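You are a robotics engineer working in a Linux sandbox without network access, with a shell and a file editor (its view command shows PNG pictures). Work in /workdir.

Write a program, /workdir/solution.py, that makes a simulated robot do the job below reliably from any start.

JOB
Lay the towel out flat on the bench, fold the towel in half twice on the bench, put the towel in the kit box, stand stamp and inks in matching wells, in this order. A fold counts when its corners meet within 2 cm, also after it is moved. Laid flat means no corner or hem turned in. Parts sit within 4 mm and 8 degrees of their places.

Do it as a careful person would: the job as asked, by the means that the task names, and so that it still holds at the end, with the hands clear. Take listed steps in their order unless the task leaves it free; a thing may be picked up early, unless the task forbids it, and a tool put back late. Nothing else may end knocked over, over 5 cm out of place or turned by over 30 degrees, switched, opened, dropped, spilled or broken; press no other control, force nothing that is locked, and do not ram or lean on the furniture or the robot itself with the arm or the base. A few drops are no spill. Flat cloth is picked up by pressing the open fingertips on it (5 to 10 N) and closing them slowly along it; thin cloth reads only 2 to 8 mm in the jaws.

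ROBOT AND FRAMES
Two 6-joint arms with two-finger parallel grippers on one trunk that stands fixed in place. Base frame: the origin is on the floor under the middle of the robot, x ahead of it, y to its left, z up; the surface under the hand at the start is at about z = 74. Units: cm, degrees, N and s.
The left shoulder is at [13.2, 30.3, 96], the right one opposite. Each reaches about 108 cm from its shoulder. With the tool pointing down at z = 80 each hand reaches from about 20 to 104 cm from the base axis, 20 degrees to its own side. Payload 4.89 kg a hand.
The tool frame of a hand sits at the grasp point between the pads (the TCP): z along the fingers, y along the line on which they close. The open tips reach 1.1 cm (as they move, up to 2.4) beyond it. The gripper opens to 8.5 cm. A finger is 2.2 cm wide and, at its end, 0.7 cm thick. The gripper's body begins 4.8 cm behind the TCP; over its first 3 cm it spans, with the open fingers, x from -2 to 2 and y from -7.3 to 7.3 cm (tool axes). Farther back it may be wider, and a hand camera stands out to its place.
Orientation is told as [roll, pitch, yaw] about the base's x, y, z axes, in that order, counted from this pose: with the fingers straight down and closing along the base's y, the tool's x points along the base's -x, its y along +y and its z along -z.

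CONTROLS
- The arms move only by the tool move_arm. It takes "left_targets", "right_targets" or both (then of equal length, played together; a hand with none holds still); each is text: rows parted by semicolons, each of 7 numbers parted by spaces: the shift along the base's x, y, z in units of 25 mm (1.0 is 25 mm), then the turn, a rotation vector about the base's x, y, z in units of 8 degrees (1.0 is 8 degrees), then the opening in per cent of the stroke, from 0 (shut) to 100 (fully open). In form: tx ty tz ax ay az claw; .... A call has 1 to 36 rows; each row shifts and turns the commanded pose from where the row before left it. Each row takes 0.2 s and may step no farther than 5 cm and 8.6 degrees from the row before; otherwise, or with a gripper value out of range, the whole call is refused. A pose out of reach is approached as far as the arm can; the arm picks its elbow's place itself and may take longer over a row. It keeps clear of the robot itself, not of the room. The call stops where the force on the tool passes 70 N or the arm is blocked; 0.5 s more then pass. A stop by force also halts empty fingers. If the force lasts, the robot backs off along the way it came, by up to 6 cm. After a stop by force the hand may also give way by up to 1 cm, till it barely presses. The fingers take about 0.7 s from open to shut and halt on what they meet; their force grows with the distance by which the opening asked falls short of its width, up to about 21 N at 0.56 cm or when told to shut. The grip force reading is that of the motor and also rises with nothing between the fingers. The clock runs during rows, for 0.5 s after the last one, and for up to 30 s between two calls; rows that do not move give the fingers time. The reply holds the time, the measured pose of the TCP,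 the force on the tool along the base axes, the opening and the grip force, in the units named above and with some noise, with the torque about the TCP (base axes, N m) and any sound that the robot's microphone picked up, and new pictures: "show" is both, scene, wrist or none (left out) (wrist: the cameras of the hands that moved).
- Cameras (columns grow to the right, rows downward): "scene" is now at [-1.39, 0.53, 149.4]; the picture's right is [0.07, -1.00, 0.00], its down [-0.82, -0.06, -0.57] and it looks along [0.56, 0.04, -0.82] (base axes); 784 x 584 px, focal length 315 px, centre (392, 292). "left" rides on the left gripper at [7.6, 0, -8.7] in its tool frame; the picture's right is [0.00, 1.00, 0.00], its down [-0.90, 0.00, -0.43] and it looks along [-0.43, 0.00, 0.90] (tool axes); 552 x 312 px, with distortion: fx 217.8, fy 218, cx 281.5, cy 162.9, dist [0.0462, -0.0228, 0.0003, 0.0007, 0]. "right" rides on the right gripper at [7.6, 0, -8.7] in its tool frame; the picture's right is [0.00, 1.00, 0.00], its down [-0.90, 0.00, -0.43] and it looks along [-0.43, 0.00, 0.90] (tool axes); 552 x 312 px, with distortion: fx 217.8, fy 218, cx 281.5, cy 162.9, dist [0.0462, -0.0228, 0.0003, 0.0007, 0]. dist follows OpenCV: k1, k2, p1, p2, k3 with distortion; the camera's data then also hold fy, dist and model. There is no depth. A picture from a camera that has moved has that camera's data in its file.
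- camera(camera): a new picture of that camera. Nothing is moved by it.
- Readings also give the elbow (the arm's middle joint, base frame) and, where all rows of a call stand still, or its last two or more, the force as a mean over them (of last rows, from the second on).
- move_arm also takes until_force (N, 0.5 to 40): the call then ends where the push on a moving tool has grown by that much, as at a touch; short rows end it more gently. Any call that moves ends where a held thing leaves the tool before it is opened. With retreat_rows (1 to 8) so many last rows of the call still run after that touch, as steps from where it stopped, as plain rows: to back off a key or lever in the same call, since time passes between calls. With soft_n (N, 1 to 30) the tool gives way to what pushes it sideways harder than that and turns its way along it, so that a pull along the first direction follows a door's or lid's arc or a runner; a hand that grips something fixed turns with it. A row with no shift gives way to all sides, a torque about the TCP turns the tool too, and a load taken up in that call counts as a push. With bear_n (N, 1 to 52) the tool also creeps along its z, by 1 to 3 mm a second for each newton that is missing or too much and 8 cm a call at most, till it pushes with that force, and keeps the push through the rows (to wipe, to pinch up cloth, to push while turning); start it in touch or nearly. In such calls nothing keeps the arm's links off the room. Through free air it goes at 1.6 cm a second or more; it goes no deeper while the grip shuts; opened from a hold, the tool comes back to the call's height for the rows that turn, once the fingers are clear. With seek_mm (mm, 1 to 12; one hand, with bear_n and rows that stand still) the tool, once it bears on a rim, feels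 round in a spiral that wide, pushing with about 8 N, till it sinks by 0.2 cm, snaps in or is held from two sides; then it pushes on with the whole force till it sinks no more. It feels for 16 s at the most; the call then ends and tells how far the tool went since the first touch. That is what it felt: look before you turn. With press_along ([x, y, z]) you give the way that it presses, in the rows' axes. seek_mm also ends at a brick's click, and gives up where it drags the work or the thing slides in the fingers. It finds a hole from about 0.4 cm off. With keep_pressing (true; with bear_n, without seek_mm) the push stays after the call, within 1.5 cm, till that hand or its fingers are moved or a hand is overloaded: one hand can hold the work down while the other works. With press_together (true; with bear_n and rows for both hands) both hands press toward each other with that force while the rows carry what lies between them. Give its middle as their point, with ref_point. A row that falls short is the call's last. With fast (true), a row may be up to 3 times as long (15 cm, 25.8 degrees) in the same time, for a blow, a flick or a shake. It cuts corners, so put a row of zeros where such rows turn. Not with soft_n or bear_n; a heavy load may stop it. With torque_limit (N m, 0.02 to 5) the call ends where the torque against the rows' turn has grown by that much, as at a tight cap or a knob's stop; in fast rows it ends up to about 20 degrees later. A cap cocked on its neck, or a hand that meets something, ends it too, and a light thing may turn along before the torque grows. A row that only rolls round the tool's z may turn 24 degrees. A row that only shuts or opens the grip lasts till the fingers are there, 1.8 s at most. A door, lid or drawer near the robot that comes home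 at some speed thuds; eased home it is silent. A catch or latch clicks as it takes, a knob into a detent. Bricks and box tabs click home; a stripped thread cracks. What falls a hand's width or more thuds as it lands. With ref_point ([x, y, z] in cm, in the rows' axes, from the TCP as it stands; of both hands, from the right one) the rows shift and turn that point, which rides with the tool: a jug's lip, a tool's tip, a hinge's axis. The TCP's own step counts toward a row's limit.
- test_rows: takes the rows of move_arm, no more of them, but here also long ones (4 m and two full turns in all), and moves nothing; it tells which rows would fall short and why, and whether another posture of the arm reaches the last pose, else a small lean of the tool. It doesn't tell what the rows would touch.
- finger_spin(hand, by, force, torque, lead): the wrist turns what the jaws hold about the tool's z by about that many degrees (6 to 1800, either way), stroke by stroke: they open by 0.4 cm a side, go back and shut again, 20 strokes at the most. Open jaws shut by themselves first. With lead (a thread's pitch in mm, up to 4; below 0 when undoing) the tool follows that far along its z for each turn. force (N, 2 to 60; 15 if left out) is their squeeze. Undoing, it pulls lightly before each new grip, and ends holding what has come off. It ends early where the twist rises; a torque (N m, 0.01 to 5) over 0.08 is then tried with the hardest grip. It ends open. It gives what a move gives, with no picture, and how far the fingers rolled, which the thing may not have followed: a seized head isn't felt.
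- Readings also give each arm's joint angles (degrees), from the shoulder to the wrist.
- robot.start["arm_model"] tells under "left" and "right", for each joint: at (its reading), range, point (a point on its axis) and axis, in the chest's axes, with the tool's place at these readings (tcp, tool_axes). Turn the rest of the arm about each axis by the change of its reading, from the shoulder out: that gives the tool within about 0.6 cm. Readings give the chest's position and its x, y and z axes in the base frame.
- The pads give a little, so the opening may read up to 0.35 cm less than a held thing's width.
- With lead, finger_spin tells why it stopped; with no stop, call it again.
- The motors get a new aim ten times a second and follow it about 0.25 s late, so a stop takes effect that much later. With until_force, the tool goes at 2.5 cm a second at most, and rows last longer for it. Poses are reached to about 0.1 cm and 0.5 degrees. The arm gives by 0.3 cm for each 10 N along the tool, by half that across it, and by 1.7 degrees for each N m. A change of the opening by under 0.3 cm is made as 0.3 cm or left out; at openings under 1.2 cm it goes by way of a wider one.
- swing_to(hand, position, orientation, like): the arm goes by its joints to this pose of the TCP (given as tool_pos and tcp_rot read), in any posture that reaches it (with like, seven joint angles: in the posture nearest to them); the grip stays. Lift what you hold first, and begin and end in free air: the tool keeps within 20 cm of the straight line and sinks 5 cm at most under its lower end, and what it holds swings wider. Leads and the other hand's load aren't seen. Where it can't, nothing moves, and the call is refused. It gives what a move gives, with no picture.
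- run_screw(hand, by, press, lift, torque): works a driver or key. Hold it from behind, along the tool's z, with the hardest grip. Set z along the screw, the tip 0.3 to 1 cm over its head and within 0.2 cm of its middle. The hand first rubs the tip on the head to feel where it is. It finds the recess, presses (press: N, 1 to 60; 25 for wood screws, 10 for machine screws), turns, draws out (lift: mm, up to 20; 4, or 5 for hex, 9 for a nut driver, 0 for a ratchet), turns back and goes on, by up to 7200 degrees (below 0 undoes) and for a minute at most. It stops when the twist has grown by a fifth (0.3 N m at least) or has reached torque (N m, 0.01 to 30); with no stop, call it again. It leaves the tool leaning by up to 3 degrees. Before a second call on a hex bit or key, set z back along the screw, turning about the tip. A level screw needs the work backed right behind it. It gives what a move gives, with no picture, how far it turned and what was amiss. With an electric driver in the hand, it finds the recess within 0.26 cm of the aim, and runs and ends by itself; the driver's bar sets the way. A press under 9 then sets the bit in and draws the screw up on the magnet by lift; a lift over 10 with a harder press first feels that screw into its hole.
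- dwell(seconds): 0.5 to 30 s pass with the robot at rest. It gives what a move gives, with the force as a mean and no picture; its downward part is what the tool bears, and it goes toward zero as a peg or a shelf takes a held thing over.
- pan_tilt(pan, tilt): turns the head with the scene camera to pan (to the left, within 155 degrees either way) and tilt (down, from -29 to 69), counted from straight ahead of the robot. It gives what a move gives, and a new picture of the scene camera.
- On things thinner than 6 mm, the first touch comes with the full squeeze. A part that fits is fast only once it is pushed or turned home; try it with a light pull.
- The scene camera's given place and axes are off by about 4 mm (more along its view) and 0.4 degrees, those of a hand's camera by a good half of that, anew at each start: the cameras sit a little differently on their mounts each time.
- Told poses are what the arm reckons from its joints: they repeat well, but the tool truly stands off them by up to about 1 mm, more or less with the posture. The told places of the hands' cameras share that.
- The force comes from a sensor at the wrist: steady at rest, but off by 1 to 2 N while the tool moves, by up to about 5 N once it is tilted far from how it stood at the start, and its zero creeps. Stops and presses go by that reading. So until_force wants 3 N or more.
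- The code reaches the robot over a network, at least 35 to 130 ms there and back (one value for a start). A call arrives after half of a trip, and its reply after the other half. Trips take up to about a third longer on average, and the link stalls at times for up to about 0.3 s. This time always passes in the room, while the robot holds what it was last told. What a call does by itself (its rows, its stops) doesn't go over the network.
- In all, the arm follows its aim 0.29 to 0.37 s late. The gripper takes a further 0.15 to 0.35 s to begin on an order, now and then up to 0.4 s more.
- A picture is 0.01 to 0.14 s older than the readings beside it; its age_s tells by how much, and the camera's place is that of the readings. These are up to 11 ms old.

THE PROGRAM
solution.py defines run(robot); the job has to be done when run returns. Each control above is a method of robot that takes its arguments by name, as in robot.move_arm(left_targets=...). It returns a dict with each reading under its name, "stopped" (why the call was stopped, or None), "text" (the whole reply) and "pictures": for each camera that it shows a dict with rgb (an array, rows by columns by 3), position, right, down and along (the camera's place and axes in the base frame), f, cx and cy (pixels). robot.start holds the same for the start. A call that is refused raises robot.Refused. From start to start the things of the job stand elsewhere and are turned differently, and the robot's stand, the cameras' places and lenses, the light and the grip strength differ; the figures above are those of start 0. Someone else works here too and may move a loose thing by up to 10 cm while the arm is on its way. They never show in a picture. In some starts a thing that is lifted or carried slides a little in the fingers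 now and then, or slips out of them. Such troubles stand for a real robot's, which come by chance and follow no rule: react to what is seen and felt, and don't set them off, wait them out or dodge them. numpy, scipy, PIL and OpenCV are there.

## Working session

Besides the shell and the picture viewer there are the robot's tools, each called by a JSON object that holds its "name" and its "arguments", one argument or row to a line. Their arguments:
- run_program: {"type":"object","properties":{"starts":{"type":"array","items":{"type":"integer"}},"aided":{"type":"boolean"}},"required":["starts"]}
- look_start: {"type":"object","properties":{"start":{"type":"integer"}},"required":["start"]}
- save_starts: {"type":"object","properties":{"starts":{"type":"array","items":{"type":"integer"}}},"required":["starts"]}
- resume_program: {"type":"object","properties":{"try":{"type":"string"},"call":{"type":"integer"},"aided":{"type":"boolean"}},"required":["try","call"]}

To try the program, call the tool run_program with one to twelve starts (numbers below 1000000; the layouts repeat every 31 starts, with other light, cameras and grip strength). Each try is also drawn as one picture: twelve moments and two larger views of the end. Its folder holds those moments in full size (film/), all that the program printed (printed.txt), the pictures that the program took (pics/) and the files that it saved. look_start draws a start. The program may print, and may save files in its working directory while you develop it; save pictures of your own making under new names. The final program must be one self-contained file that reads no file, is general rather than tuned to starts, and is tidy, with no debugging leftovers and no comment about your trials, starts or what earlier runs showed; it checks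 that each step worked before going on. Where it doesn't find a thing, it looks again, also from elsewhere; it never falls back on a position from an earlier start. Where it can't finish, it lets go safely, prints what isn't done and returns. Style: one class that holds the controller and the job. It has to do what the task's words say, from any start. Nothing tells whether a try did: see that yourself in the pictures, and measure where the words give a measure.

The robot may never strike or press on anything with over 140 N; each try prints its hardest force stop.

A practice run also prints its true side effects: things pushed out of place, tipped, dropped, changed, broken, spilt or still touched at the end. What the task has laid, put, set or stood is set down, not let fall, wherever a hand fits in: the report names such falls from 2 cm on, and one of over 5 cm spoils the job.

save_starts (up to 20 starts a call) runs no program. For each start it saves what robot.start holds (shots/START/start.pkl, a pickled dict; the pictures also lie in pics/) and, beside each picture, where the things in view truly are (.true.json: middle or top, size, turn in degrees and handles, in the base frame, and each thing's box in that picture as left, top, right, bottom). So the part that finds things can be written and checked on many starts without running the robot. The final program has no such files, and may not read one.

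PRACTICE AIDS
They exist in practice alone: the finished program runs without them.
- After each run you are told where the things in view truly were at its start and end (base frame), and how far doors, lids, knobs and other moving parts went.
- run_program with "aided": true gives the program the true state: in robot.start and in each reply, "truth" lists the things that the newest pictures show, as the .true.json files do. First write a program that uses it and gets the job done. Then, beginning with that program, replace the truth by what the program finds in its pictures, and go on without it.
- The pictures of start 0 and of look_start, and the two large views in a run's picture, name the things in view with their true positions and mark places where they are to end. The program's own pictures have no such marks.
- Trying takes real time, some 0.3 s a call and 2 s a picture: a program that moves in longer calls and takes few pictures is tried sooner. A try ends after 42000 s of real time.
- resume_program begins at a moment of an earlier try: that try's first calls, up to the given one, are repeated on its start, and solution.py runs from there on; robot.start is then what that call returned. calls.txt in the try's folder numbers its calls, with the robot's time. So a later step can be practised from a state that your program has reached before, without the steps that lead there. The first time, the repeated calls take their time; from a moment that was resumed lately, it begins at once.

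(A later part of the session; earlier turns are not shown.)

```bash
cd /workdir && wc -l src/*.py && cat src/00_head.py src/10_arm.py
```

```text
   151 src/00_head.py
   301 src/10_arm.py
   165 src/20_see.py
   210 src/30_survey.py
   193 src/40_towel_see.py
   445 src/50_towel_hold.py
   129 src/55_smooth.py
   340 src/60_fold.py
   193 src/70_parts.py
  2127 total
"""Lay a towel flat, fold it twice, put it in the kit box, then seat the stamp and the inks.

Units are cm, degrees and N, in the base frame.  A hand's pose is six numbers: the point where
its shut fingertips meet, its yaw, and its lean (a level vector toward which the fingers point,
as long as the angle by which they leave the vertical).
"""
from itertools import combinations, permutations, product
from types import SimpleNamespace

import cv2
import numpy as np
from scipy import ndimage
from scipy.spatial.transform import Rotation

HANDS = ("left", "right")
SIDE = {"left": 1.0, "right": -1.0}
OTHER = {"left": "right", "right": "left"}
NEAR, FAR = -1, 1               # the towel's two long sides, and the ways toward them

BENCH_Z = 74.0
STROKE = 8.5                    # widest opening of the jaws
TIP = 2.4                       # from the TCP to the shut fingertips
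CAMERA_MOUNT = (-7.6, 0.0, 8.7 + TIP)   # a hand's camera, from its fingertips
FINGERTIP_HALVES = (0.9, 0.5)   # of the end face of the shut fingers
WRIST_RANGE = 168.0
MAX_LEAN = 42.0                 # at the bench; with more, the forearm comes down on things
TRUNK_FRONT = 26.0              # a wrist stays ahead of this
NEAREST_HOLD = 32.0             # a crease is carried no nearer to an arm's base
ARM_GAP = 2.5                   # least room between the two arms
ROOM = (15.0, 135.0, -105.0, 115.0)     # x and y bounds of the bench map
WOOD = np.array([1.17, 1.0, 0.815])     # the bench's colour in a balanced picture
WOOD_WARMTH = 0.35

TOWEL_LONG, TOWEL_SHORT = 47.3, 34.4
TOWEL_AREA = TOWEL_LONG * TOWEL_SHORT
TOWEL_DIAGONAL = float(np.hypot(TOWEL_LONG, TOWEL_SHORT))
PAD_LONG, PAD_SHORT = TOWEL_LONG / 2, TOWEL_SHORT / 2      # the towel, folded twice
FIRM = 0.135                    # jaws narrower than this hold cloth by its very edge
DOUBLED = 0.225                 # jaws wider than this hold more than one layer
FOURFOLD = 0.285                # jaws wider than this hold four layers
WEDGED = 0.62                   # jaws wider than this have cloth standing across them
OUTLINE_STEP = 0.2
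PATCH = np.array(list(product(np.linspace(-0.5, 0.5, 9), repeat=2)))    # points all over a unit square
BITES = (2.6, 3.0, 3.8, 4.8)    # how much of a corner a pinch takes in, try after try
TRAIL_WIDTHS = (7, 10, 13, 14, 14, 12, 10, 8, 6)    # room beside a trailed towel, tail to head
FLING = ((-24, 0), (-16, 0), (-8, 0), (0, 0), (0, -2), (-7, -9), (-14, -17), (-17, -20))    # ahead, up
HOVER = 0.12                    # of a smoothing finger above the cloth
GRIP_INSET = 2.2                # of a pinch from the end of a crease
RIDGE_OPENING, WIDE_OPENING, RIDGE_FORCE = 4.6, 8.2, 10
CREASE_BITES = {1: 2.3, 2: 5.5, 4: 6.3}     # how much of a crease is in the jaws, by the towel's layers
PAD_THICKNESS = 0.4
ROUGH_TOLERANCE, STRIP_TOLERANCE, PAD_TOLERANCE = 3.0, 2.0, 2.0
DABS = np.arange(-6.6, 6.7, 2.2)            # along each half of the first fold
DAB_INSET = 1.3                 # of a dab from the edge of a fold
TAUTNESS = 0.014                # by this share a carried crease is stretched
BAY_REACH = 6.8                 # from the middle of the bay to where the crease is let go
BRINK_ROOM = 28.0               # cloth can hang before a bench that is this far from the robot
# How a lifted crease comes down.  Each stage gives the way still to go and the height, both as
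# a share of the hanging length and some cm, and then the tilt of the hands.
OVER_BRINK = ((1, 7, 1, 2, 0), (1, 6, 0.45, 0, 0), (0.6, 3, 0.37, 0, 20), (0.25, 3, 0, 2.5, 30), (0, 0, 0, 1.3, 30))
OVER_WALL = ((1, 7, 1, 1.5, 0), (1, 0, 1, -0.5, 0), (0.2, 0, 0.36, 0, 0), (0, -0.8, 0, 1.3, 0), (0, 0, 0, 1.3, 30))
WITH_SWING = ((1, 15, 1, 2, 0), (1, -3, 1, -6, 15), (0, 0, 0, 1.2, 30))
SWING = ((0.39, 0), (0, 0), (0.5, 0.125), (1, 1))      # shares ahead and down

WELL_PITCH, STAMP_PITCH = 5.4, 5.8
WELL_Z = BENCH_Z + 2.3          # top of the insert that holds the wells
RING_RADIUS = 2.47
CAP_RADIUS = 1.8
POT_HEIGHT = 4.9
STAMP_SIDE, BLOCK_HEIGHT, STAMP_HEIGHT = 3.8, 2.7, 6.3
KNOB_RADIUS = 1.28
TRAY_Z = BENCH_Z + 0.5          # floor of the tray, and of the box
BOX_HALF, BOX_DEPTH = 14.5, 3.1
BAY_HALVES = np.array([13.8, 10.5])     # of the box's compartment for the towel
INKS = ("red", "yellow", "green", "blue")
PART_HEIGHT = {"stamp": STAMP_HEIGHT, **dict.fromkeys(INKS, POT_HEIGHT)}
GRIP_HEIGHT = {"stamp": BLOCK_HEIGHT, **dict.fromkeys(INKS, 2.4)}    # fingertips above a part's foot


class KitJob:
    """Controls the two arms and carries out the job."""

    def __init__(self, robot):
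        self.robot = robot
        self.state = dict(robot.start)
        self.opening = {hand: self.state[hand + "_grip_width"] for hand in HANDS}
        self.arms = {hand: self.measure_arm(robot.start["arm_model"][hand]) for hand in HANDS}
        self.mount_error = {"left": np.zeros(3), "right": np.zeros(3), "scene": np.zeros(3)}
        self.wood_seen = {camera: [] for camera in self.mount_error}
        self.bench = None
        self.box = None
        self.box_home = None
        self.parts = {}
        self.done = []
        self.site = None
        self.towel_near = None
        self.misses = []
        self.laid = []

    # ------------------------------------------------------------------ small geometry

    @staticmethod
    def changed(record, **fields):
        return SimpleNamespace(**{**vars(record), **fields})

    @staticmethod
    def unit(vector):
        vector = np.asarray(vector, float)
        return vector / np.maximum(np.linalg.norm(vector, axis=-1, keepdims=True), 1e-9)

    @staticmethod
    def heading(vector):
        return float(np.degrees(np.arctan2(vector[1], vector[0])))

    @staticmethod
    def toward(degrees):
        return np.array([np.cos(np.radians(degrees)), np.sin(np.radians(degrees))])

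    @staticmethod
    def leftward(vector):
        return np.array([-vector[1], vector[0]])

    @staticmethod
    def wrap(degrees, period=360.0):
        return (degrees + period / 2) % period - period / 2

    @staticmethod
    def gap(a, b):
        return float(np.linalg.norm(np.asarray(a)[:2] - np.asarray(b)[:2]))

    @staticmethod
    def at(point, z, yaw, lean=(0.0, 0.0)):
        return np.array([point[0], point[1], z, yaw, lean[0], lean[1]], float)

    @staticmethod
    def shifted(pose, by=(0.0, 0.0), z=None):
        pose = np.array(pose, float)
        pose[:2] += by
        if z is not None:
            pose[2] = z
        return pose

    @staticmethod
    def raised(pose, by):
        return pose + [0, 0, by, 0, 0, 0]

    def arc(self, first, last, profile):
        """Poses between two others, each given by its share of the way and its height."""
        return [self.shifted(first + share * (last - first), z=BENCH_Z + height)
                for share, height in profile]

    # ------------------------------------------------------------------ arm model

    def measure_arm(self, model):
        """Link lengths and offsets of one arm, from the robot's own description."""
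        points = np.array(model["point"]) + self.state["chest position"]
        normal = np.array(model["axis"][1])
        base, shoulder, _, elbow, wrist, _, flange = points

        def in_plane(vector):
            return np.linalg.norm(vector - normal * (vector @ normal))

        tcp = np.array(model["tcp"]) + self.state["chest position"]
        knuckle = (flange - wrist) @ model["axis"][5]
        return SimpleNamespace(
            base=base, upper=in_plane(elbow - shoulder), fore=in_plane(wrist - elbow),
            offset=(points[5] - base) @ normal, knuckle=abs(knuckle),
            hand=abs((tcp - wrist) @ model["axis"][6]) + TIP)

    @staticmethod
    def turn_of(pose):
        lean = Rotation.from_rotvec([pose[5], -pose[4], 0.0], degrees=True)
        return lean * Rotation.from_euler("z", pose[3], degrees=True)

    def fingers_of(self, pose):
        angle = np.radians(np.hypot(pose[4], pose[5]))
        return np.append(np.sin(angle) * self.unit(pose[4:6]), -np.cos(angle))

    def pose_of(self, tip, turn):
        fingers = turn.apply([0.0, 0.0, -1.0])
        lean = np.degrees(np.arccos(np.clip(-fingers[2], -1, 1))) * self.unit(fingers[:2])
        pose = self.at(tip, tip[2], 0.0, lean)
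        pose[3] = (self.turn_of(pose).inv() * turn).as_rotvec(degrees=True)[2]
        return pose

    def pose(self, hand):
        """The hand's present pose, with its yaw counted the way that the wrist can turn."""
        turn = Rotation.from_euler("xyz", self.state[hand + "_tcp_rot"], degrees=True)
        tip = self.state[hand + "_tool_pos"] + turn.apply([0.0, 0.0, -TIP])
        return self.unwound(hand, self.pose_of(tip, turn))

    def unwound(self, hand, pose):
        joints = self.posture(hand, pose)
        about = joints.bearing + joints.twist
        return self.at(pose, pose[2], about + self.wrap(pose[3] - about), pose[4:6])

    def posture(self, hand, pose):
        """Where the arm's joints are for a pose, and how much reach it has to spare."""
        arm = self.arms[hand]
        fingers = self.fingers_of(pose)
        knuckle = pose[:3] - arm.hand * fingers
        out = (knuckle - arm.base)[:2]
        skew = np.arcsin(np.clip(arm.offset / np.linalg.norm(out), -1, 1))
        bearing = self.heading(out) - np.degrees(skew)
        ahead = np.append(self.toward(bearing), 0.0)
        normal = np.append(self.toward(bearing + 90), 0.0)
        forward = self.unit(np.cross(fingers, normal))
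        corner = knuckle - arm.knuckle * forward
        wrist = corner - arm.offset * normal
        span = np.linalg.norm(wrist - arm.base)
        cosine = (arm.upper ** 2 + span ** 2 - arm.fore ** 2) / (2 * arm.upper * span)
        rise = np.arctan2(wrist[2] - arm.base[2], (wrist - arm.base) @ ahead)
        rise += np.arccos(np.clip(cosine, -1, 1))
        elbow = arm.base + arm.upper * (np.cos(rise) * ahead + [0.0, 0.0, np.sin(rise)])
        return SimpleNamespace(bearing=bearing, spare=arm.upper + arm.fore - span, elbow=elbow,
                               wrist=wrist, corner=corner, knuckle=knuckle,
                               inboard=arm.offset * normal,
                               cramped=span < 25 or (wrist - arm.base) @ ahead < 15,
                               twist=-self.heading(self.turn_of(pose).inv().apply(forward)))

    def reachable(self, hand, pose):
        return self.posture(hand, pose).spare >= 0.7

    def comfortable(self, hand, pose, spare=1.2):
        """Whether the arm takes a pose with room to spare, in its joints and from the wall."""
        joints = self.posture(hand, pose)
        return (joints.spare >= spare and abs(joints.twist) < WRIST_RANGE and not joints.cramped
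                and not self.overhang(hand, pose))

    def overhang(self, hand, pose):
        """By how much a hand is too near the bench's far edge, where a wall may stand."""
        if self.bench is None or pose[:2] @ self.bench.back < self.bench.depth - 35:
            return 0.0
        joints = self.posture(hand, pose)
        bulges = pose[:3] + self.turn_of(pose).apply([CAMERA_MOUNT, (0, 3, 8), (0, -3, 8)])
        bulges = np.vstack([bulges, joints.knuckle, joints.corner])
        return max((bulges[:, :2] @ self.bench.back).max() + 6.0 - self.bench.depth, 0.0)

    def allowed(self, hand, pose):
        """The nearest pose that is within reach and clear of the wall."""
        pose = self.leaned(hand, pose)
        excess = self.overhang(hand, pose)
        return self.shifted(pose, -excess * self.bench.back) if excess else pose

    def leaned(self, hand, pose, way=None):
        """The pose, leaning just as far as the arm needs (outward unless told), else drawn in."""
        if self.reachable(hand, pose):
            return pose
        outward = self.unit(pose[:2] - self.arms[hand].base[:2])
        way = outward if way is None else way
        along, most = pose[4:6] @ way, np.clip(MAX_LEAN + pose[2] - BENCH_Z - 2, MAX_LEAN, 76)
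        room = max(np.sqrt(max(along ** 2 + most ** 2 - pose[4:6] @ pose[4:6], 0)) - along, 0)

        def eased(amount):
            inward, lean = -max(amount - room, 0) * outward, min(amount, room) * way
            return pose + [*inward, 0, 0, *lean]

        low, high = 0.0, room + 30
        for _ in range(9):
            middle = (low + high) / 2
            low, high = (low, middle) if self.reachable(hand, eased(middle)) else (middle, high)
        return eased(high)

    def body(self, hand, pose, opening):
        """Spheres (x, y, z, radius) that cover the arm and its hand."""
        joints, base = self.posture(hand, pose), self.arms[hand].base
        turn = self.turn_of(pose)
        camera_side, closing, back = turn.apply([[-1, 0, 0], [0, 1, 0], [0, 0, 1]])
        tip, inboard = pose[:3], joints.inboard
        limbs = [(base + inboard, joints.elbow + inboard, 7.5),
                 (joints.elbow + inboard, joints.elbow, 7.5),
                 (joints.elbow, joints.wrist, 5.0),
                 (joints.wrist - 0.1 * inboard, joints.corner, 5.0),
                 (1.2 * joints.corner - 0.2 * joints.knuckle, joints.knuckle, 4.7),
                 (joints.knuckle + 2 * back, tip + 11 * back, 4.7),
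                 (tip + 11.5 * back - 2.5 * camera_side, tip + 12 * back + 8 * camera_side, 3.0)]
        for sign in (-1, 1):
            root = tip + 8 * back + sign * (2.5 + 0.3 * opening) * closing
            limbs.append((tip + back + sign * opening / 2 * closing, root, 2.2))
        spheres = []
        for start, end, radius in limbs:
            count = int(np.linalg.norm(end - start) / (0.6 * radius)) + 2
            spheres += [[*centre, radius] for centre in np.linspace(start, end, count)]
        return np.array(spheres)

    def headroom(self, pose, opening):
        """How far a hand, apart from its fingertips, stays above the bench and what is on it."""
        half = opening / 2
        stations = [(1.1, half + 1.3, 3.0), (2.0, half + 3.0, 5.0), (2.0, 6.4 + 0.22 * half, 8.5),
                    (4.3, 2.5, 11.0)]
        outline = ndimage.zoom(stations, (2.5, 1), order=1)
        points = [(a * x, b * y, z) for x, y, z in outline for a in (-1, 1) for b in (-1, 1)]
        points += [(x, y, z) for x, z in ((-5.5, 10.0), (-9.8, 11.0)) for y in (-2.4, 2.4)]
        points = pose[:3] + self.turn_of(pose).apply(points)
        return float((points[:, 2] - self.ground(points, 1.0)).min())

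    def ground(self, points, radius):
        """The height of what lies under these points, or this near to them."""
        return np.select([self.depth_in_bay(points) > radius, self.depth_in_box(points) > -radius,
                          self.clearance(points) < radius, self.on_bench(points) > -radius],
                         [TRAY_Z, TRAY_Z + BOX_DEPTH, TRAY_Z + STAMP_HEIGHT, BENCH_Z])

    def manageable(self, hand, pose, before=None):
        """Whether the arm takes a pose clear of everything, without unwinding its wrist on the way."""
        joints = self.posture(hand, pose)
        if joints.spare < 0.9 or before is not None and abs(joints.twist - self.posture(hand, before).twist) > 180:
            return False
        bulges = np.array([joints.knuckle, joints.corner, joints.wrist])
        return (joints.knuckle[0] > TRUNK_FRONT and self.comfortable(hand, pose, 0.9)
                and self.gap(joints.knuckle, self.arms[hand].base) > NEAREST_HOLD
                and (pose[2] > BENCH_Z + 15 or self.headroom(pose, 2.0) > 0.7
                     and (bulges[:, 2] - self.ground(bulges, 8.0)).min() > 9))

    def room_between(self, poses, opening=4.0):
        """The clear distance between the two arms at these poses."""
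        return self.apart(*(self.body(hand, poses[hand], opening) for hand in HANDS))

    @staticmethod
    def apart(first, second):
        distance = np.linalg.norm(first[:, None, :3] - second[None, :, :3], axis=2)
        return float((distance - first[:, None, 3] - second[None, :, 3]).min())

    def cheapest(self, options, opening):
        """Of each hand's options (a pose and a cost), the best that keep the arms apart, or None."""
        bodies = {}
        for choice in sorted(product(*options.values()), key=lambda both: sum(o.cost for o in both)):
            for hand, option in zip(options, choice):
                if id(option) not in bodies:
                    bodies[id(option)] = self.body(hand, option.pose, opening)
            if len(choice) == 1 or self.apart(*(bodies[id(option)] for option in choice)) > ARM_GAP:
                return dict(zip(options, choice))
        return None

    # ------------------------------------------------------------------ motion

    def call(self, control, **arguments):
        reply = getattr(self.robot, control)(**arguments)
        self.state.update(reply)
        return reply

    def send(self, rows, **options):
        targets = {hand + "_targets": "; ".join(" ".join(f"{value:.4f}" for value in row)
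                                                for row in own) for hand, own in rows.items()}
        return self.call("move_arm", **targets, **options)

    def rows_along(self, hand, poses):
        turns = Rotation.concatenate([self.turn_of(pose) for pose in poses])
        tcp = poses[:, :3] - TIP * turns.apply([0.0, 0.0, -1.0])
        steps = (turns[1:] * turns[:-1].inv()).as_rotvec(degrees=True)
        claw = np.full(len(steps), np.clip(100 * self.opening[hand] / STROKE, 0, 100))
        return np.column_stack([np.diff(tcp, axis=0) / 2.5, steps / 8, claw])

    def timed(self, paths, step, ease):
        """Turn waypoints into one pose a row, in step for both hands and smoothed over `ease`."""
        routes = {}
        for hand, waypoints in paths.items():
            stops = [self.pose(hand)]
            stops += [self.unwound(hand, self.allowed(hand, pose)) for pose in waypoints]
            legs = [np.linspace(a, b, 13)[1:] for a, b in zip(stops, stops[1:])]
            routes[hand] = np.array(stops[:1] + [self.allowed(hand, p) for p in np.vstack(legs)])
        effort = 1e-6
        for hand, route in routes.items():
            rows = self.rows_along(hand, route)
            effort = np.maximum(effort, np.linalg.norm(rows[:, :3], axis=1) * 2.5 / step)
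            effort = np.maximum(effort, np.linalg.norm(rows[:, 3:6], axis=1))
        clock = np.concatenate([[0.0], np.cumsum(effort)])
        ticks = np.linspace(0.0, clock[-1], int(np.ceil(clock[-1])) + 1)
        ticks = np.pad(ticks, ease - 1, mode="edge")
        window = np.ones(ease) / ease
        return {hand: np.column_stack([np.convolve(np.interp(ticks, clock, column), window, "valid")
                                       for column in route.T]) for hand, route in routes.items()}

    def move(self, paths, step=4.5, ease=2, opening=None, **options):
        """Lead each hand through its waypoints.  True if nothing stopped it and it got there."""
        if opening is not None:
            self.opening.update({hand: opening for hand in paths})
        routes = self.timed(paths, step, ease)
        for first in range(0, len(next(iter(routes.values()))) - 1, 35):
            rows = {}
            for hand, route in routes.items():
                part = route[first + 1:first + 36]
                part = part + np.outer(np.linspace(1, 0, len(part) + 1)[1:],
                                       self.pose(hand) - route[first])
                rows[hand] = self.rows_along(hand, np.vstack([self.pose(hand), part, part[-1]]))
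            try:
                if self.send(rows, **options)["stopped"]:
                    return False
            except self.robot.Refused:
                return False
        return all(np.linalg.norm(self.pose(hand)[:3] - route[-1, :3]) < 1.5
                   for hand, route in routes.items())

    def play(self, paths, counts, **options):
        """Lead each hand through its waypoints in one call, with so many rows to each."""
        clock, rows = np.cumsum([0, *counts]), {}
        for hand, path in paths.items():
            columns = [np.interp(range(clock[-1] + 1), clock, column)
                       for column in np.vstack([self.pose(hand), path]).T]
            rows[hand] = self.rows_along(hand, np.column_stack(columns))
        return self.send(rows, **options)

    def go(self, paths, **options):
        """A move that has to arrive."""
        if not self.move(paths, **options):
            raise RuntimeError(self.state["stopped"] or "a hand did not get to its place")

    def set_jaws(self, hands, opening):
        self.opening.update({hand: opening for hand in hands})
        self.send({hand: [[0, 0, 0, 0, 0, 0, 100 * opening / STROKE]] for hand in hands})

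    def width(self, hand):
        return self.state[hand + "_grip_width"]

    def risen(self, hand, z):
        """The hand's pose, upright and at least this high."""
        pose = self.pose(hand)
        return self.at(pose, max(pose[2], z), pose[3])

    def travel(self, goals, over=BENCH_Z + 12, **options):
        """Take empty hands to their goals, high enough to pass over all that is on the bench."""
        def paths():
            return {hand: [self.risen(hand, over), self.shifted(goal, z=max(goal[2], over)), goal]
                    for hand, goal in goals.items()}

        if len(goals) == 1:
            self.make_way(*paths().popitem())
        if not self.move(paths(), **options):
            if self.state["stopped"]:
                raise RuntimeError(self.state["stopped"])
            self.park(*(hand for hand in HANDS if hand not in self.holding()))
            self.go(paths(), **options)

    def make_way(self, hand, waypoints):
        """Park the idle arm, as far out as need be, if it stands in the way of the working one."""
        idle, stops = OTHER[hand], [self.pose(hand), *waypoints]
        poses = np.vstack([np.linspace(a, b, 5) for a, b in zip(stops, stops[1:])])
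        swept = np.vstack([self.body(hand, self.leaned(hand, pose), STROKE) for pose in poses])

        def room(pose):
            return min(self.apart(swept, self.body(idle, pose, STROKE)), 6)

        if room(self.pose(idle)) < 6 and idle not in self.holding():
            spots = [self.shifted(self.parked(idle), [-out / 3, SIDE[idle] * out]) for out in (0, 10, 20)]
            self.go({idle: [self.risen(idle, BENCH_Z + 14), max(spots, key=room)]})

    def parked(self, hand):
        aside = 14.0 if hand == "left" else 4.0
        return self.at(self.arms[hand].base[:2] + [42.0, aside], BENCH_Z + 26, 0.0)

    def park(self, *hands):
        self.go({hand: [self.risen(hand, BENCH_Z + 14), self.parked(hand)] for hand in hands})
```

```bash
cd /workdir && cat src/60_fold.py
```

```text
    # ------------------------------------------------------------------ folding and boxing
    # Both hands pinch up the ends of a crease and lift it, so that the two halves hang side by
    # side.  Drawn along as they come down, the hems trail out evenly and lie on each other.

    def checked(self, shape, long, tolerance):
        """The outline of the folded towel, which has to be a clean rectangle of this length."""
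        if min(max(self.misfit(shape, *size)) for size in permutations((long, PAD_SHORT))) > tolerance:
            raise RuntimeError("the towel's corners don't meet")
        return shape

    def crease_of(self, shape, heading, layers):
        """The line to lift an outline by, across the side that runs most nearly along a heading."""
        corners = self.box_round(shape).corners
        sides = np.roll(corners, -1, axis=0) - corners
        sides = (sides - np.roll(sides, 2, axis=0)) / 2
        heading += self.wrap(self.heading(max(sides, key=np.linalg.norm)) - heading, 90)
        length, width = ((sides @ self.toward(heading + turn)).max() for turn in (0, 90))
        return self.crease_at(corners.mean(axis=0), heading, length, width, layers)

    def crease_at(self, centre, heading, length, width, layers):
        """The line to lift a towel by: its middle line, or its last crease once it has four layers.

        Of the depth that the towel will have behind that line, a drop hangs from the fingertips.
        """
        ahead, depth = (length / 2 - CREASE_BITES[4], length) if layers == 4 else (0.0, length / 2)
        return SimpleNamespace(middle=centre + ahead * self.toward(heading), heading=heading,
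                               layers=layers, sense=int(layers == 4), width=width, depth=depth, sidestep=0.0,
                               span=width - 2 * GRIP_INSET, drop=depth - CREASE_BITES[layers])

    def crease_after(self, plan):
        """The next line to lift the towel by, once it is halved as planned."""
        crease, turn = plan.crease, 90 * (plan.crease.layers == 1)
        return self.crease_at(self.middle_on(crease, plan.berth), plan.berth.heading + turn,
                              crease.width, crease.depth, 2 * crease.layers)

    def middle_on(self, crease, berth):
        return berth.end + (crease.depth / 2 - crease.drop) * self.toward(berth.heading)

    def fold_lengthwise(self, shape):
        """Fold the flat towel into a long strip.  Gives the crease for the second fold."""
        missing = self.box_round(shape).missing
        plan = self.lift_and_lay(self.crease_of(shape, self.site.angle, 1), self.pinch_ridge)
        self.find_box()
        self.mark_obstacles()
        shape = self.checked(self.find_towel(), TOWEL_LONG, ROUGH_TOLERANCE)
        crease = self.crease_of(shape, self.crease_after(plan).heading, 2)
        self.press_strip(crease)
        shape = self.checked(self.scan_strip(shape, crease), TOWEL_LONG, STRIP_TOLERANCE)
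        # The fuller of the two upper corners is the one to go underneath: it is less apt to turn in.
        return self.changed(self.crease_of(shape, crease.heading, 2), sense=np.sign(missing @ [1, -1, 1, -1]))

    def scan_strip(self, shape, crease):
        """The strip's outline, seen anew from straight above both of its ends."""
        way = self.toward(crease.heading % 180)
        self.travel({hand: self.overhead(hand, crease.middle + SIDE[hand] * PAD_LONG * way,
                                         self.heading(-SIDE[hand] * way)) for hand in HANDS}, opening=STROKE)
        return self.silhouette([*map(self.picture, HANDS), *shape.pictures], shape.centre, 35, 0.1) or shape

    def press_strip(self, crease):
        """Dab along the strip's folded side, so that it stays sharp."""
        way = self.toward(crease.heading % 180)
        middle = crease.middle + (crease.width / 2 - DAB_INSET) * self.toward(crease.heading - 90)
        for along in DABS:
            self.dab({hand: middle + (along + SIDE[hand] * 11.6) * way for hand in HANDS}, way, 0.08)
        self.lift(HANDS, 5)

    def dab(self, spots, way, height):
        """Press the cloth down to a height with the open fingertips, round a spot for each hand."""
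        stands = self.cheapest({hand: list(self.dabbing_stands(hand, spot, way, height))
                                for hand, spot in spots.items()}, WIDE_OPENING)
        if stands is None:
            return
        if any(abs(stand.pose - self.pose(hand)).max() > 7.5 for hand, stand in stands.items()):
            self.travel({hand: self.raised(stand.pose, 2.6) for hand, stand in stands.items()}, opening=WIDE_OPENING)
        self.play({hand: [self.shifted(self.pose(hand), z=stand.pose[2] + 2.6),
                          *(self.raised(stand.pose, by) for by in (2.6, 0.6, 0, 0))]
                   for hand, stand in stands.items()}, [1, 2, 1, 1, 2])

    def dabbing_stands(self, hand, point, way, height):
        """The poses in which both open fingertips bear on the cloth round a point."""
        for pose in self.stances(hand, point, way, 0.0, WIDE_OPENING):
            sloping, _, upright = abs(self.turn_of(pose).as_matrix()[2])
            pose[2] += FINGERTIP_HALVES[0] * sloping - self.shortening(WIDE_OPENING) * upright + height
            yield SimpleNamespace(pose=pose, cost=np.hypot(*pose[4:6]) + abs(pose - self.pose(hand))[3:].sum() / 2)

    def fold_across(self, crease):
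        """Fold the strip in half.  Gives the crease to carry it by."""
        plan = self.lift_and_lay(crease, self.pinch_ruck)
        shape = self.checked(self.find_towel(36), PAD_LONG, PAD_TOLERANCE)
        # The loose corners splay out as they hang, so their side gets more room in the box.
        return self.changed(self.crease_of(shape, plan.berth.heading, 4), sidestep=-1.2 * plan.sense)

    def box_towel(self, crease):
        """Lift the folded towel by its last crease into the bay, and see that it lies inside."""
        self.find_box()
        self.lift_and_lay(crease, self.pinch_crease)
        self.find_box()
        shape = self.checked(self.find_towel(36), PAD_LONG, PAD_TOLERANCE)
        if self.depth_in_bay(shape.outline).min() < -1.0:
            raise RuntimeError("the towel hangs over the wall of the box")

    def lift_and_lay(self, crease, grasp):
        """Take the towel by a crease and lay it on the handiest berth.  Gives the plan followed."""
        plan = self.plan_lift(crease)
        self.pick_up(plan, grasp)
        self.fly(plan)
        self.release_ridge(1.8 if crease.layers == 1 else 5.0)
        return plan

    def berths_for(self, crease):
        """Places to lay a crease, the handiest first."""
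        if crease.layers == 4:
            return self.berths_in_bay()
        berths = [*self.berths_at_brink(crease), *self.berths_by_box(crease), *self.berths_on_bench(crease)]
        return sorted(berths, key=lambda berth: berth.trouble)[:15]

    def berths_in_bay(self):
        """The ways into the bay: over a wall, or else straight down."""
        return [SimpleNamespace(end=self.box.bay + BAY_REACH * way, heading=self.heading(way),
                                floor=TRAY_Z, profile=OVER_WALL[skip:], trouble=6.0 * skip + self.drift(way))
                for skip in (0, 1) for way in (-self.box.along, self.box.along)]

    def drift(self, way):
        """What speaks against drawing cloth over the box's wall this way: the box follows a little."""
        return max((self.box.centre - self.box_home) @ way, 0) ** 2

    def berths_at_brink(self, crease):
        """Berths onto which the towel is drawn over the near edge of the bench."""
        out, brink = self.bench.edges[2]
        if -brink < BRINK_ROOM:
            return []
        ends = (brink - crease.drop - 3.0) * out + np.outer(np.arange(-60, 60), self.leftward(out))
        return self.rated(crease, ends, self.heading(-out), OVER_BRINK, crease.drop - 1)

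    def berths_by_box(self, crease):
        """Berths onto which the strip is drawn out of the bay, over a wall."""
        for way, half in zip((self.box.along, self.box.across), BAY_HALVES * (crease.layers == 2)):
            if half:
                ends = self.box.bay + np.outer([half + crease.drop + 4.0], way)
                yield from self.rated(crease, ends, self.heading(way), OVER_WALL, crease.drop - 2, 1 + self.drift(way))

    def berths_on_bench(self, crease):
        """Berths with no edge before them, where the lowest layer is apt to end a little short."""
        ends = self.bench.grid.points[::3, ::3, :2].reshape(-1, 2)
        ends = ends[(np.linalg.norm(ends - crease.middle, axis=1) < 45) & (self.elbow_room(ends) > 0)]
        for turn in range(-180, 180, 15):
            trouble = 3.0 * crease.layers + (self.wrap(turn, 180) / (90 * crease.layers)) ** 2
            yield from self.rated(crease, ends, crease.heading + turn, WITH_SWING, crease.drop + 12, trouble)

    def rated(self, crease, ends, heading, profile, run, trouble=0.0):
        """The berth at the best of these ends, by its room over a run and its reach; if there is one."""
        way, along = self.toward(heading), self.toward(heading + 90)
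        bite = crease.depth - crease.drop
        patch = (PATCH * [run + bite, crease.width] + [(bite - run) / 2, 0]) @ [way, along]
        again = self.middle_on(crease, SimpleNamespace(end=ends, heading=heading))
        margins = [self.elbow_room(ends[:, None] + patch).min(axis=1) - 2.5]
        for hand, arm in self.arms.items():
            own = ends + SIDE[hand] * along[1] * crease.span / 2 * along - arm.base[:2]
            spans = np.linalg.norm([own, own - (crease.drop + profile[0][1]) * way], axis=2)
            margins += [*0.6 * (100 - spans), *0.6 * (spans - NEAREST_HOLD),
                        0.5 * (92 - np.linalg.norm(again - arm.base[:2], axis=1))]
        trouble += (np.exp(-0.6 * np.array(margins)).sum(axis=0)
                    + np.linalg.norm(ends - run * way - crease.middle, axis=1) / 300)
        best = trouble.argmin()
        if margins[0][best] > -2:
            yield SimpleNamespace(end=ends[best], heading=heading, floor=BENCH_Z, profile=profile,
                                  trouble=trouble[best])

    @staticmethod
    def strain(hold):
        return sum(grip.cost for grip in hold.values())

    def holds_on(self, crease):
        """The ways for both hands to stand on the ends of a crease, the most upright first."""
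        line, holds = np.array([*crease.middle, BENCH_Z + 1.0, crease.heading, 0.0]), []
        for side in (1, -1):
            ways = [[list(self.leanings(hand, SimpleNamespace(offset=side * SIDE[hand] * crease.span / 2,
                                                              turn=turn, pose=None), line))
                     for turn in (-90, 90)] for hand in HANDS]
            holds += [self.cheapest(dict(zip(HANDS, options)), RIDGE_OPENING) for options in product(*ways)]
        return sorted(filter(None, holds), key=self.strain)

    def leanings(self, hand, grip, line):
        """The ways to hold one end of a line (x, y, z, heading, wished tilt) after the grip's last pose.

        The fingers lean along the line, nearly as they pinched it, and tilt round it.
        """
        way = self.toward(line[3])
        along = self.leftward(way)
        if grip.pose is None:
            before = []
            options = [dict(lean=lean, pinched=lean, tilt=0, cost=(lean / 20) ** 2) for lean in range(-35, 36, 7)]
        else:
            before = [grip.pose]
            options = [dict(lean=grip.pinched + bend, tilt=tilt,
                            cost=(bend / 12) ** 2 + ((tilt - line[4]) / (45 - abs(line[4]) / 2)) ** 2 + ((tilt - grip.tilt) / 70) ** 2)
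                       for bend, tilt in product((0, -9, 9, -18, 18), grip.tilt + np.arange(-30, 31, 10))]
        for option in options:
            upright = self.at(line[:2] + grip.offset * along, line[2], line[3] + grip.turn, option["lean"] * along)
            tilting = self.turn_of(self.at(line, 0.0, 0.0, -option["tilt"] * way))
            pose = self.unwound(hand, self.pose_of(upright[:3], tilting * self.turn_of(upright)))
            if self.manageable(hand, pose, *before):
                yield self.changed(grip, pose=pose, **option)

    def flight(self, crease, berth, turn):
        """The lines by which a crease rises, turns by this much on its way, and lands on a berth."""
        way, heading = self.toward(berth.heading), crease.heading + turn
        sense = np.sign(way @ self.toward(heading))
        end = berth.end + crease.sidestep * self.toward(heading + 90)
        landing = [[*end - (back * crease.drop + more_back) * way,
                    berth.floor + up * crease.drop + more_up, heading, sense * tilt]
                   for back, more_back, up, more_up, tilt in berth.profile]
        count = int(max(abs(turn) / 22, self.gap(crease.middle, landing[0]) / 14)) + 1
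        lines = np.linspace([*crease.middle, 0.0, crease.heading, 0.0], landing[0], 4 * count + 1)
        under = lines[:, :2] + np.multiply.outer(np.linspace(-0.5, 0.5, 7) * crease.span, self.toward(lines[:, 3] + 90).T)
        lines[:, 2] = ndimage.maximum_filter1d(self.ground(under, 3.5).max(axis=0), 7) + crease.drop + 2
        return np.vstack([lines[::4], landing])

    def plan_lift(self, crease):
        plan = self.easiest_lift(crease, 60.0, crease.layers < 4)
        if plan is None:
            raise RuntimeError("the two hands can't carry the towel from where it lies")
        return plan

    def easiest_lift(self, crease, budget, look_ahead):
        """The way to lift and lay a crease that is easiest, counting the lift to follow; or None."""
        best, firsts = None, self.holds_on(crease)
        for berth in self.berths_for(crease):
            for plan in self.flights(crease, berth, firsts, budget):
                if look_ahead and plan.cost < budget:
                    sequel = self.easiest_lift(self.crease_after(plan), min(budget - plan.cost, 25.0), False)
                    plan.cost += sequel.cost if sequel else 25.0
                if plan.cost < budget:
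                    best, budget = plan, 0.9 * plan.cost - 0.3
        return best

    def flights(self, crease, berth, firsts, budget):
        """The series of holds that take a crease to a berth.

        Their sense is 1 if the half that lies ahead of the crease comes to lie underneath, else -1.
        """
        turns = {sense: self.wrap(berth.heading - crease.heading + 90 * (1 - sense)) for sense in (1, -1)}
        for (sense, turn), first in product(turns.items(), firsts):
            holds, lines = [first], self.flight(crease, berth, turn)
            cost = berth.trouble + 2 * self.strain(first) + (turn / 120) ** 2 + 4.0 * (sense == -crease.sense)
            cost += 2.0 * (lines[:, 2].max() > TRAY_Z + STAMP_HEIGHT + crease.drop)
            while cost < budget and len(holds) <= len(lines) and abs(turn) < 150:
                holds.append(self.cheapest({hand: list(self.leanings(hand, grip, lines[len(holds) - 1]))
                                            for hand, grip in holds[-1].items()}, 1.0))
                cost += self.strain(holds[-1]) / 3 if holds[-1] else np.inf
            if cost < budget and len(holds) > len(lines):
                yield SimpleNamespace(cost=cost, holds=holds, crease=crease, berth=berth, sense=sense)

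    def pick_up(self, plan, grasp):
        stands = {hand: grip.pose for hand, grip in plan.holds[0].items()}
        self.travel({hand: self.aside(hand, stand) for hand, stand in stands.items()}, opening=RIDGE_OPENING)
        self.go({hand: [self.shifted(stand, z=BENCH_Z + 7)] for hand, stand in stands.items()})
        grasp(stands, self.toward(plan.crease.heading))

    def fly(self, plan):
        """Lift the crease that the hands have pinched, and lay it on its berth."""
        height = max(BENCH_Z + 6, *(self.pose(hand)[2] + 1 for hand in HANDS))
        self.go({hand: [self.shifted(grip.pose, z=height)] for hand, grip in plan.holds[0].items()}, step=1.0)
        if min(map(self.width, HANDS)) < FIRM:
            raise RuntimeError("a hand has not got hold of the towel")
        paths = {hand: np.array([hold[hand].pose for hold in plan.holds]) for hand in HANDS}
        stretch = TAUTNESS / 2 * (paths["left"] - paths["right"]) * [1, 1, 0, 0, 0, 0]
        paths = {hand: path + SIDE[hand] * stretch for hand, path in paths.items()}
        count = len(plan.berth.profile)
        self.carry({hand: path[1:-count] for hand, path in paths.items()}, step=2.0, ease=6)
        self.towel_near = self.middle_on(plan.crease, plan.berth)
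        land = self.swing_down if plan.berth.profile is WITH_SWING else self.draw_down
        land({hand: path[-count:] for hand, path in paths.items()})

    def swing_down(self, paths):
        """Swing the hems back as they come down: landing upright, the lowest would turn under."""
        swings = {hand: [high + (low - high) * [ahead, ahead, down, ahead, ahead, ahead] for ahead, down in SWING]
                  for hand, (high, low, *_) in paths.items()}
        self.carry({hand: [paths[hand][0], swing[0]] for hand, swing in swings.items()}, step=1.6, ease=5)
        self.play({hand: self.pose(hand) + swing[1:] - swing[0] for hand, swing in swings.items()},
                  [1] * (len(SWING) - 1), fast=True)
        self.draw_down({hand: path[2:] for hand, path in paths.items()})

    def draw_down(self, paths):
        self.carry(paths, step=1.6, ease=3)

    def aside(self, hand, pose):
        """A pose above this one, and well away from the other hand."""
        return self.at(pose[:2] + 12 * self.unit(self.parked(hand)[:2] - self.parked(OTHER[hand])[:2]),
                       BENCH_Z + 13, pose[3], pose[4:6] / 2)

    def pinch_ridge(self, poses, _):
        self.gather(poses, RIDGE_OPENING, 0.0)

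    def gather(self, poses, opening, rest):
        """Press the open fingertips on the cloth and push it up between them."""
        self.go({hand: [self.shifted(pose, z=BENCH_Z + 2.5)] for hand, pose in poses.items()}, opening=opening)
        self.settle(poses)
        self.stroke(dict.fromkeys(poses, np.zeros(2)), rest, RIDGE_FORCE, (4, 9, 3))

    def pinch_crease(self, poses, way):
        """Pin all four layers down with one finger, and sweep the crease up to it with the other."""
        opening = CREASE_BITES[4] + 1.0
        roll = self.roll_over(PAD_THICKNESS, opening)
        poses = {hand: pose + [*opening / 2 * way, 0, 0, *-roll * way] for hand, pose in poses.items()}
        self.go({hand: [self.shifted(pose, z=BENCH_Z + 3)] for hand, pose in poses.items()}, opening=opening)
        self.settle(poses)
        self.stroke(dict.fromkeys(poses, way), 0.0, RIDGE_FORCE, (4, 9, 3), PAD_THICKNESS)

    def pinch_ruck(self, poses, way):
        """Gather both layers of a halved towel into a tall loop, and shut the jaws on its foot.

        Jaws that shut on the very crest would wedge the inner layer back.  One hand holds the
        crest up at the folded side, where the layers are joined, while the other one gathers.
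        """
        holder, gatherer = ({hand: poses[hand]}
                            for hand in sorted(HANDS, key=lambda hand: poses[hand][:2] @ self.leftward(way)))
        self.gather(holder, 4.2, 0.0)
        self.to_height(holder, 4.0)
        self.gather(gatherer, WIDE_OPENING, 3.5)
        self.to_height(gatherer, 3.2)
        self.gather(gatherer, 7.0, 2.0)
        self.stroke(dict.fromkeys(gatherer, 0 * way), 0.0, 4, (2, 5, 3))
        self.set_jaws(holder, 3.2)
        self.to_height(holder, 0.4)
        self.set_jaws(holder, 0.0)

    def to_height(self, poses, height):
        """Raise or lower hands that touch the cloth; the robot stops whenever that leaves them."""
        paths = {hand: [self.shifted(pose, z=BENCH_Z + height)] for hand, pose in poses.items()}
        if not any(self.move(paths, step=1.0) for _ in range(3)):
            raise RuntimeError("a hand is caught in the towel")

    def release_ridge(self, opening):
        """Open both hands, draw them back along the fingers, and part them."""
        self.set_jaws(HANDS, 1.8)
        poses = {hand: self.pose(hand) for hand in HANDS}
        self.move({hand: [pose - [*7.0 * self.fingers_of(pose), 0, 0, 0], self.aside(hand, pose)]
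                   for hand, pose in poses.items()}, step=2.0, opening=opening)
```

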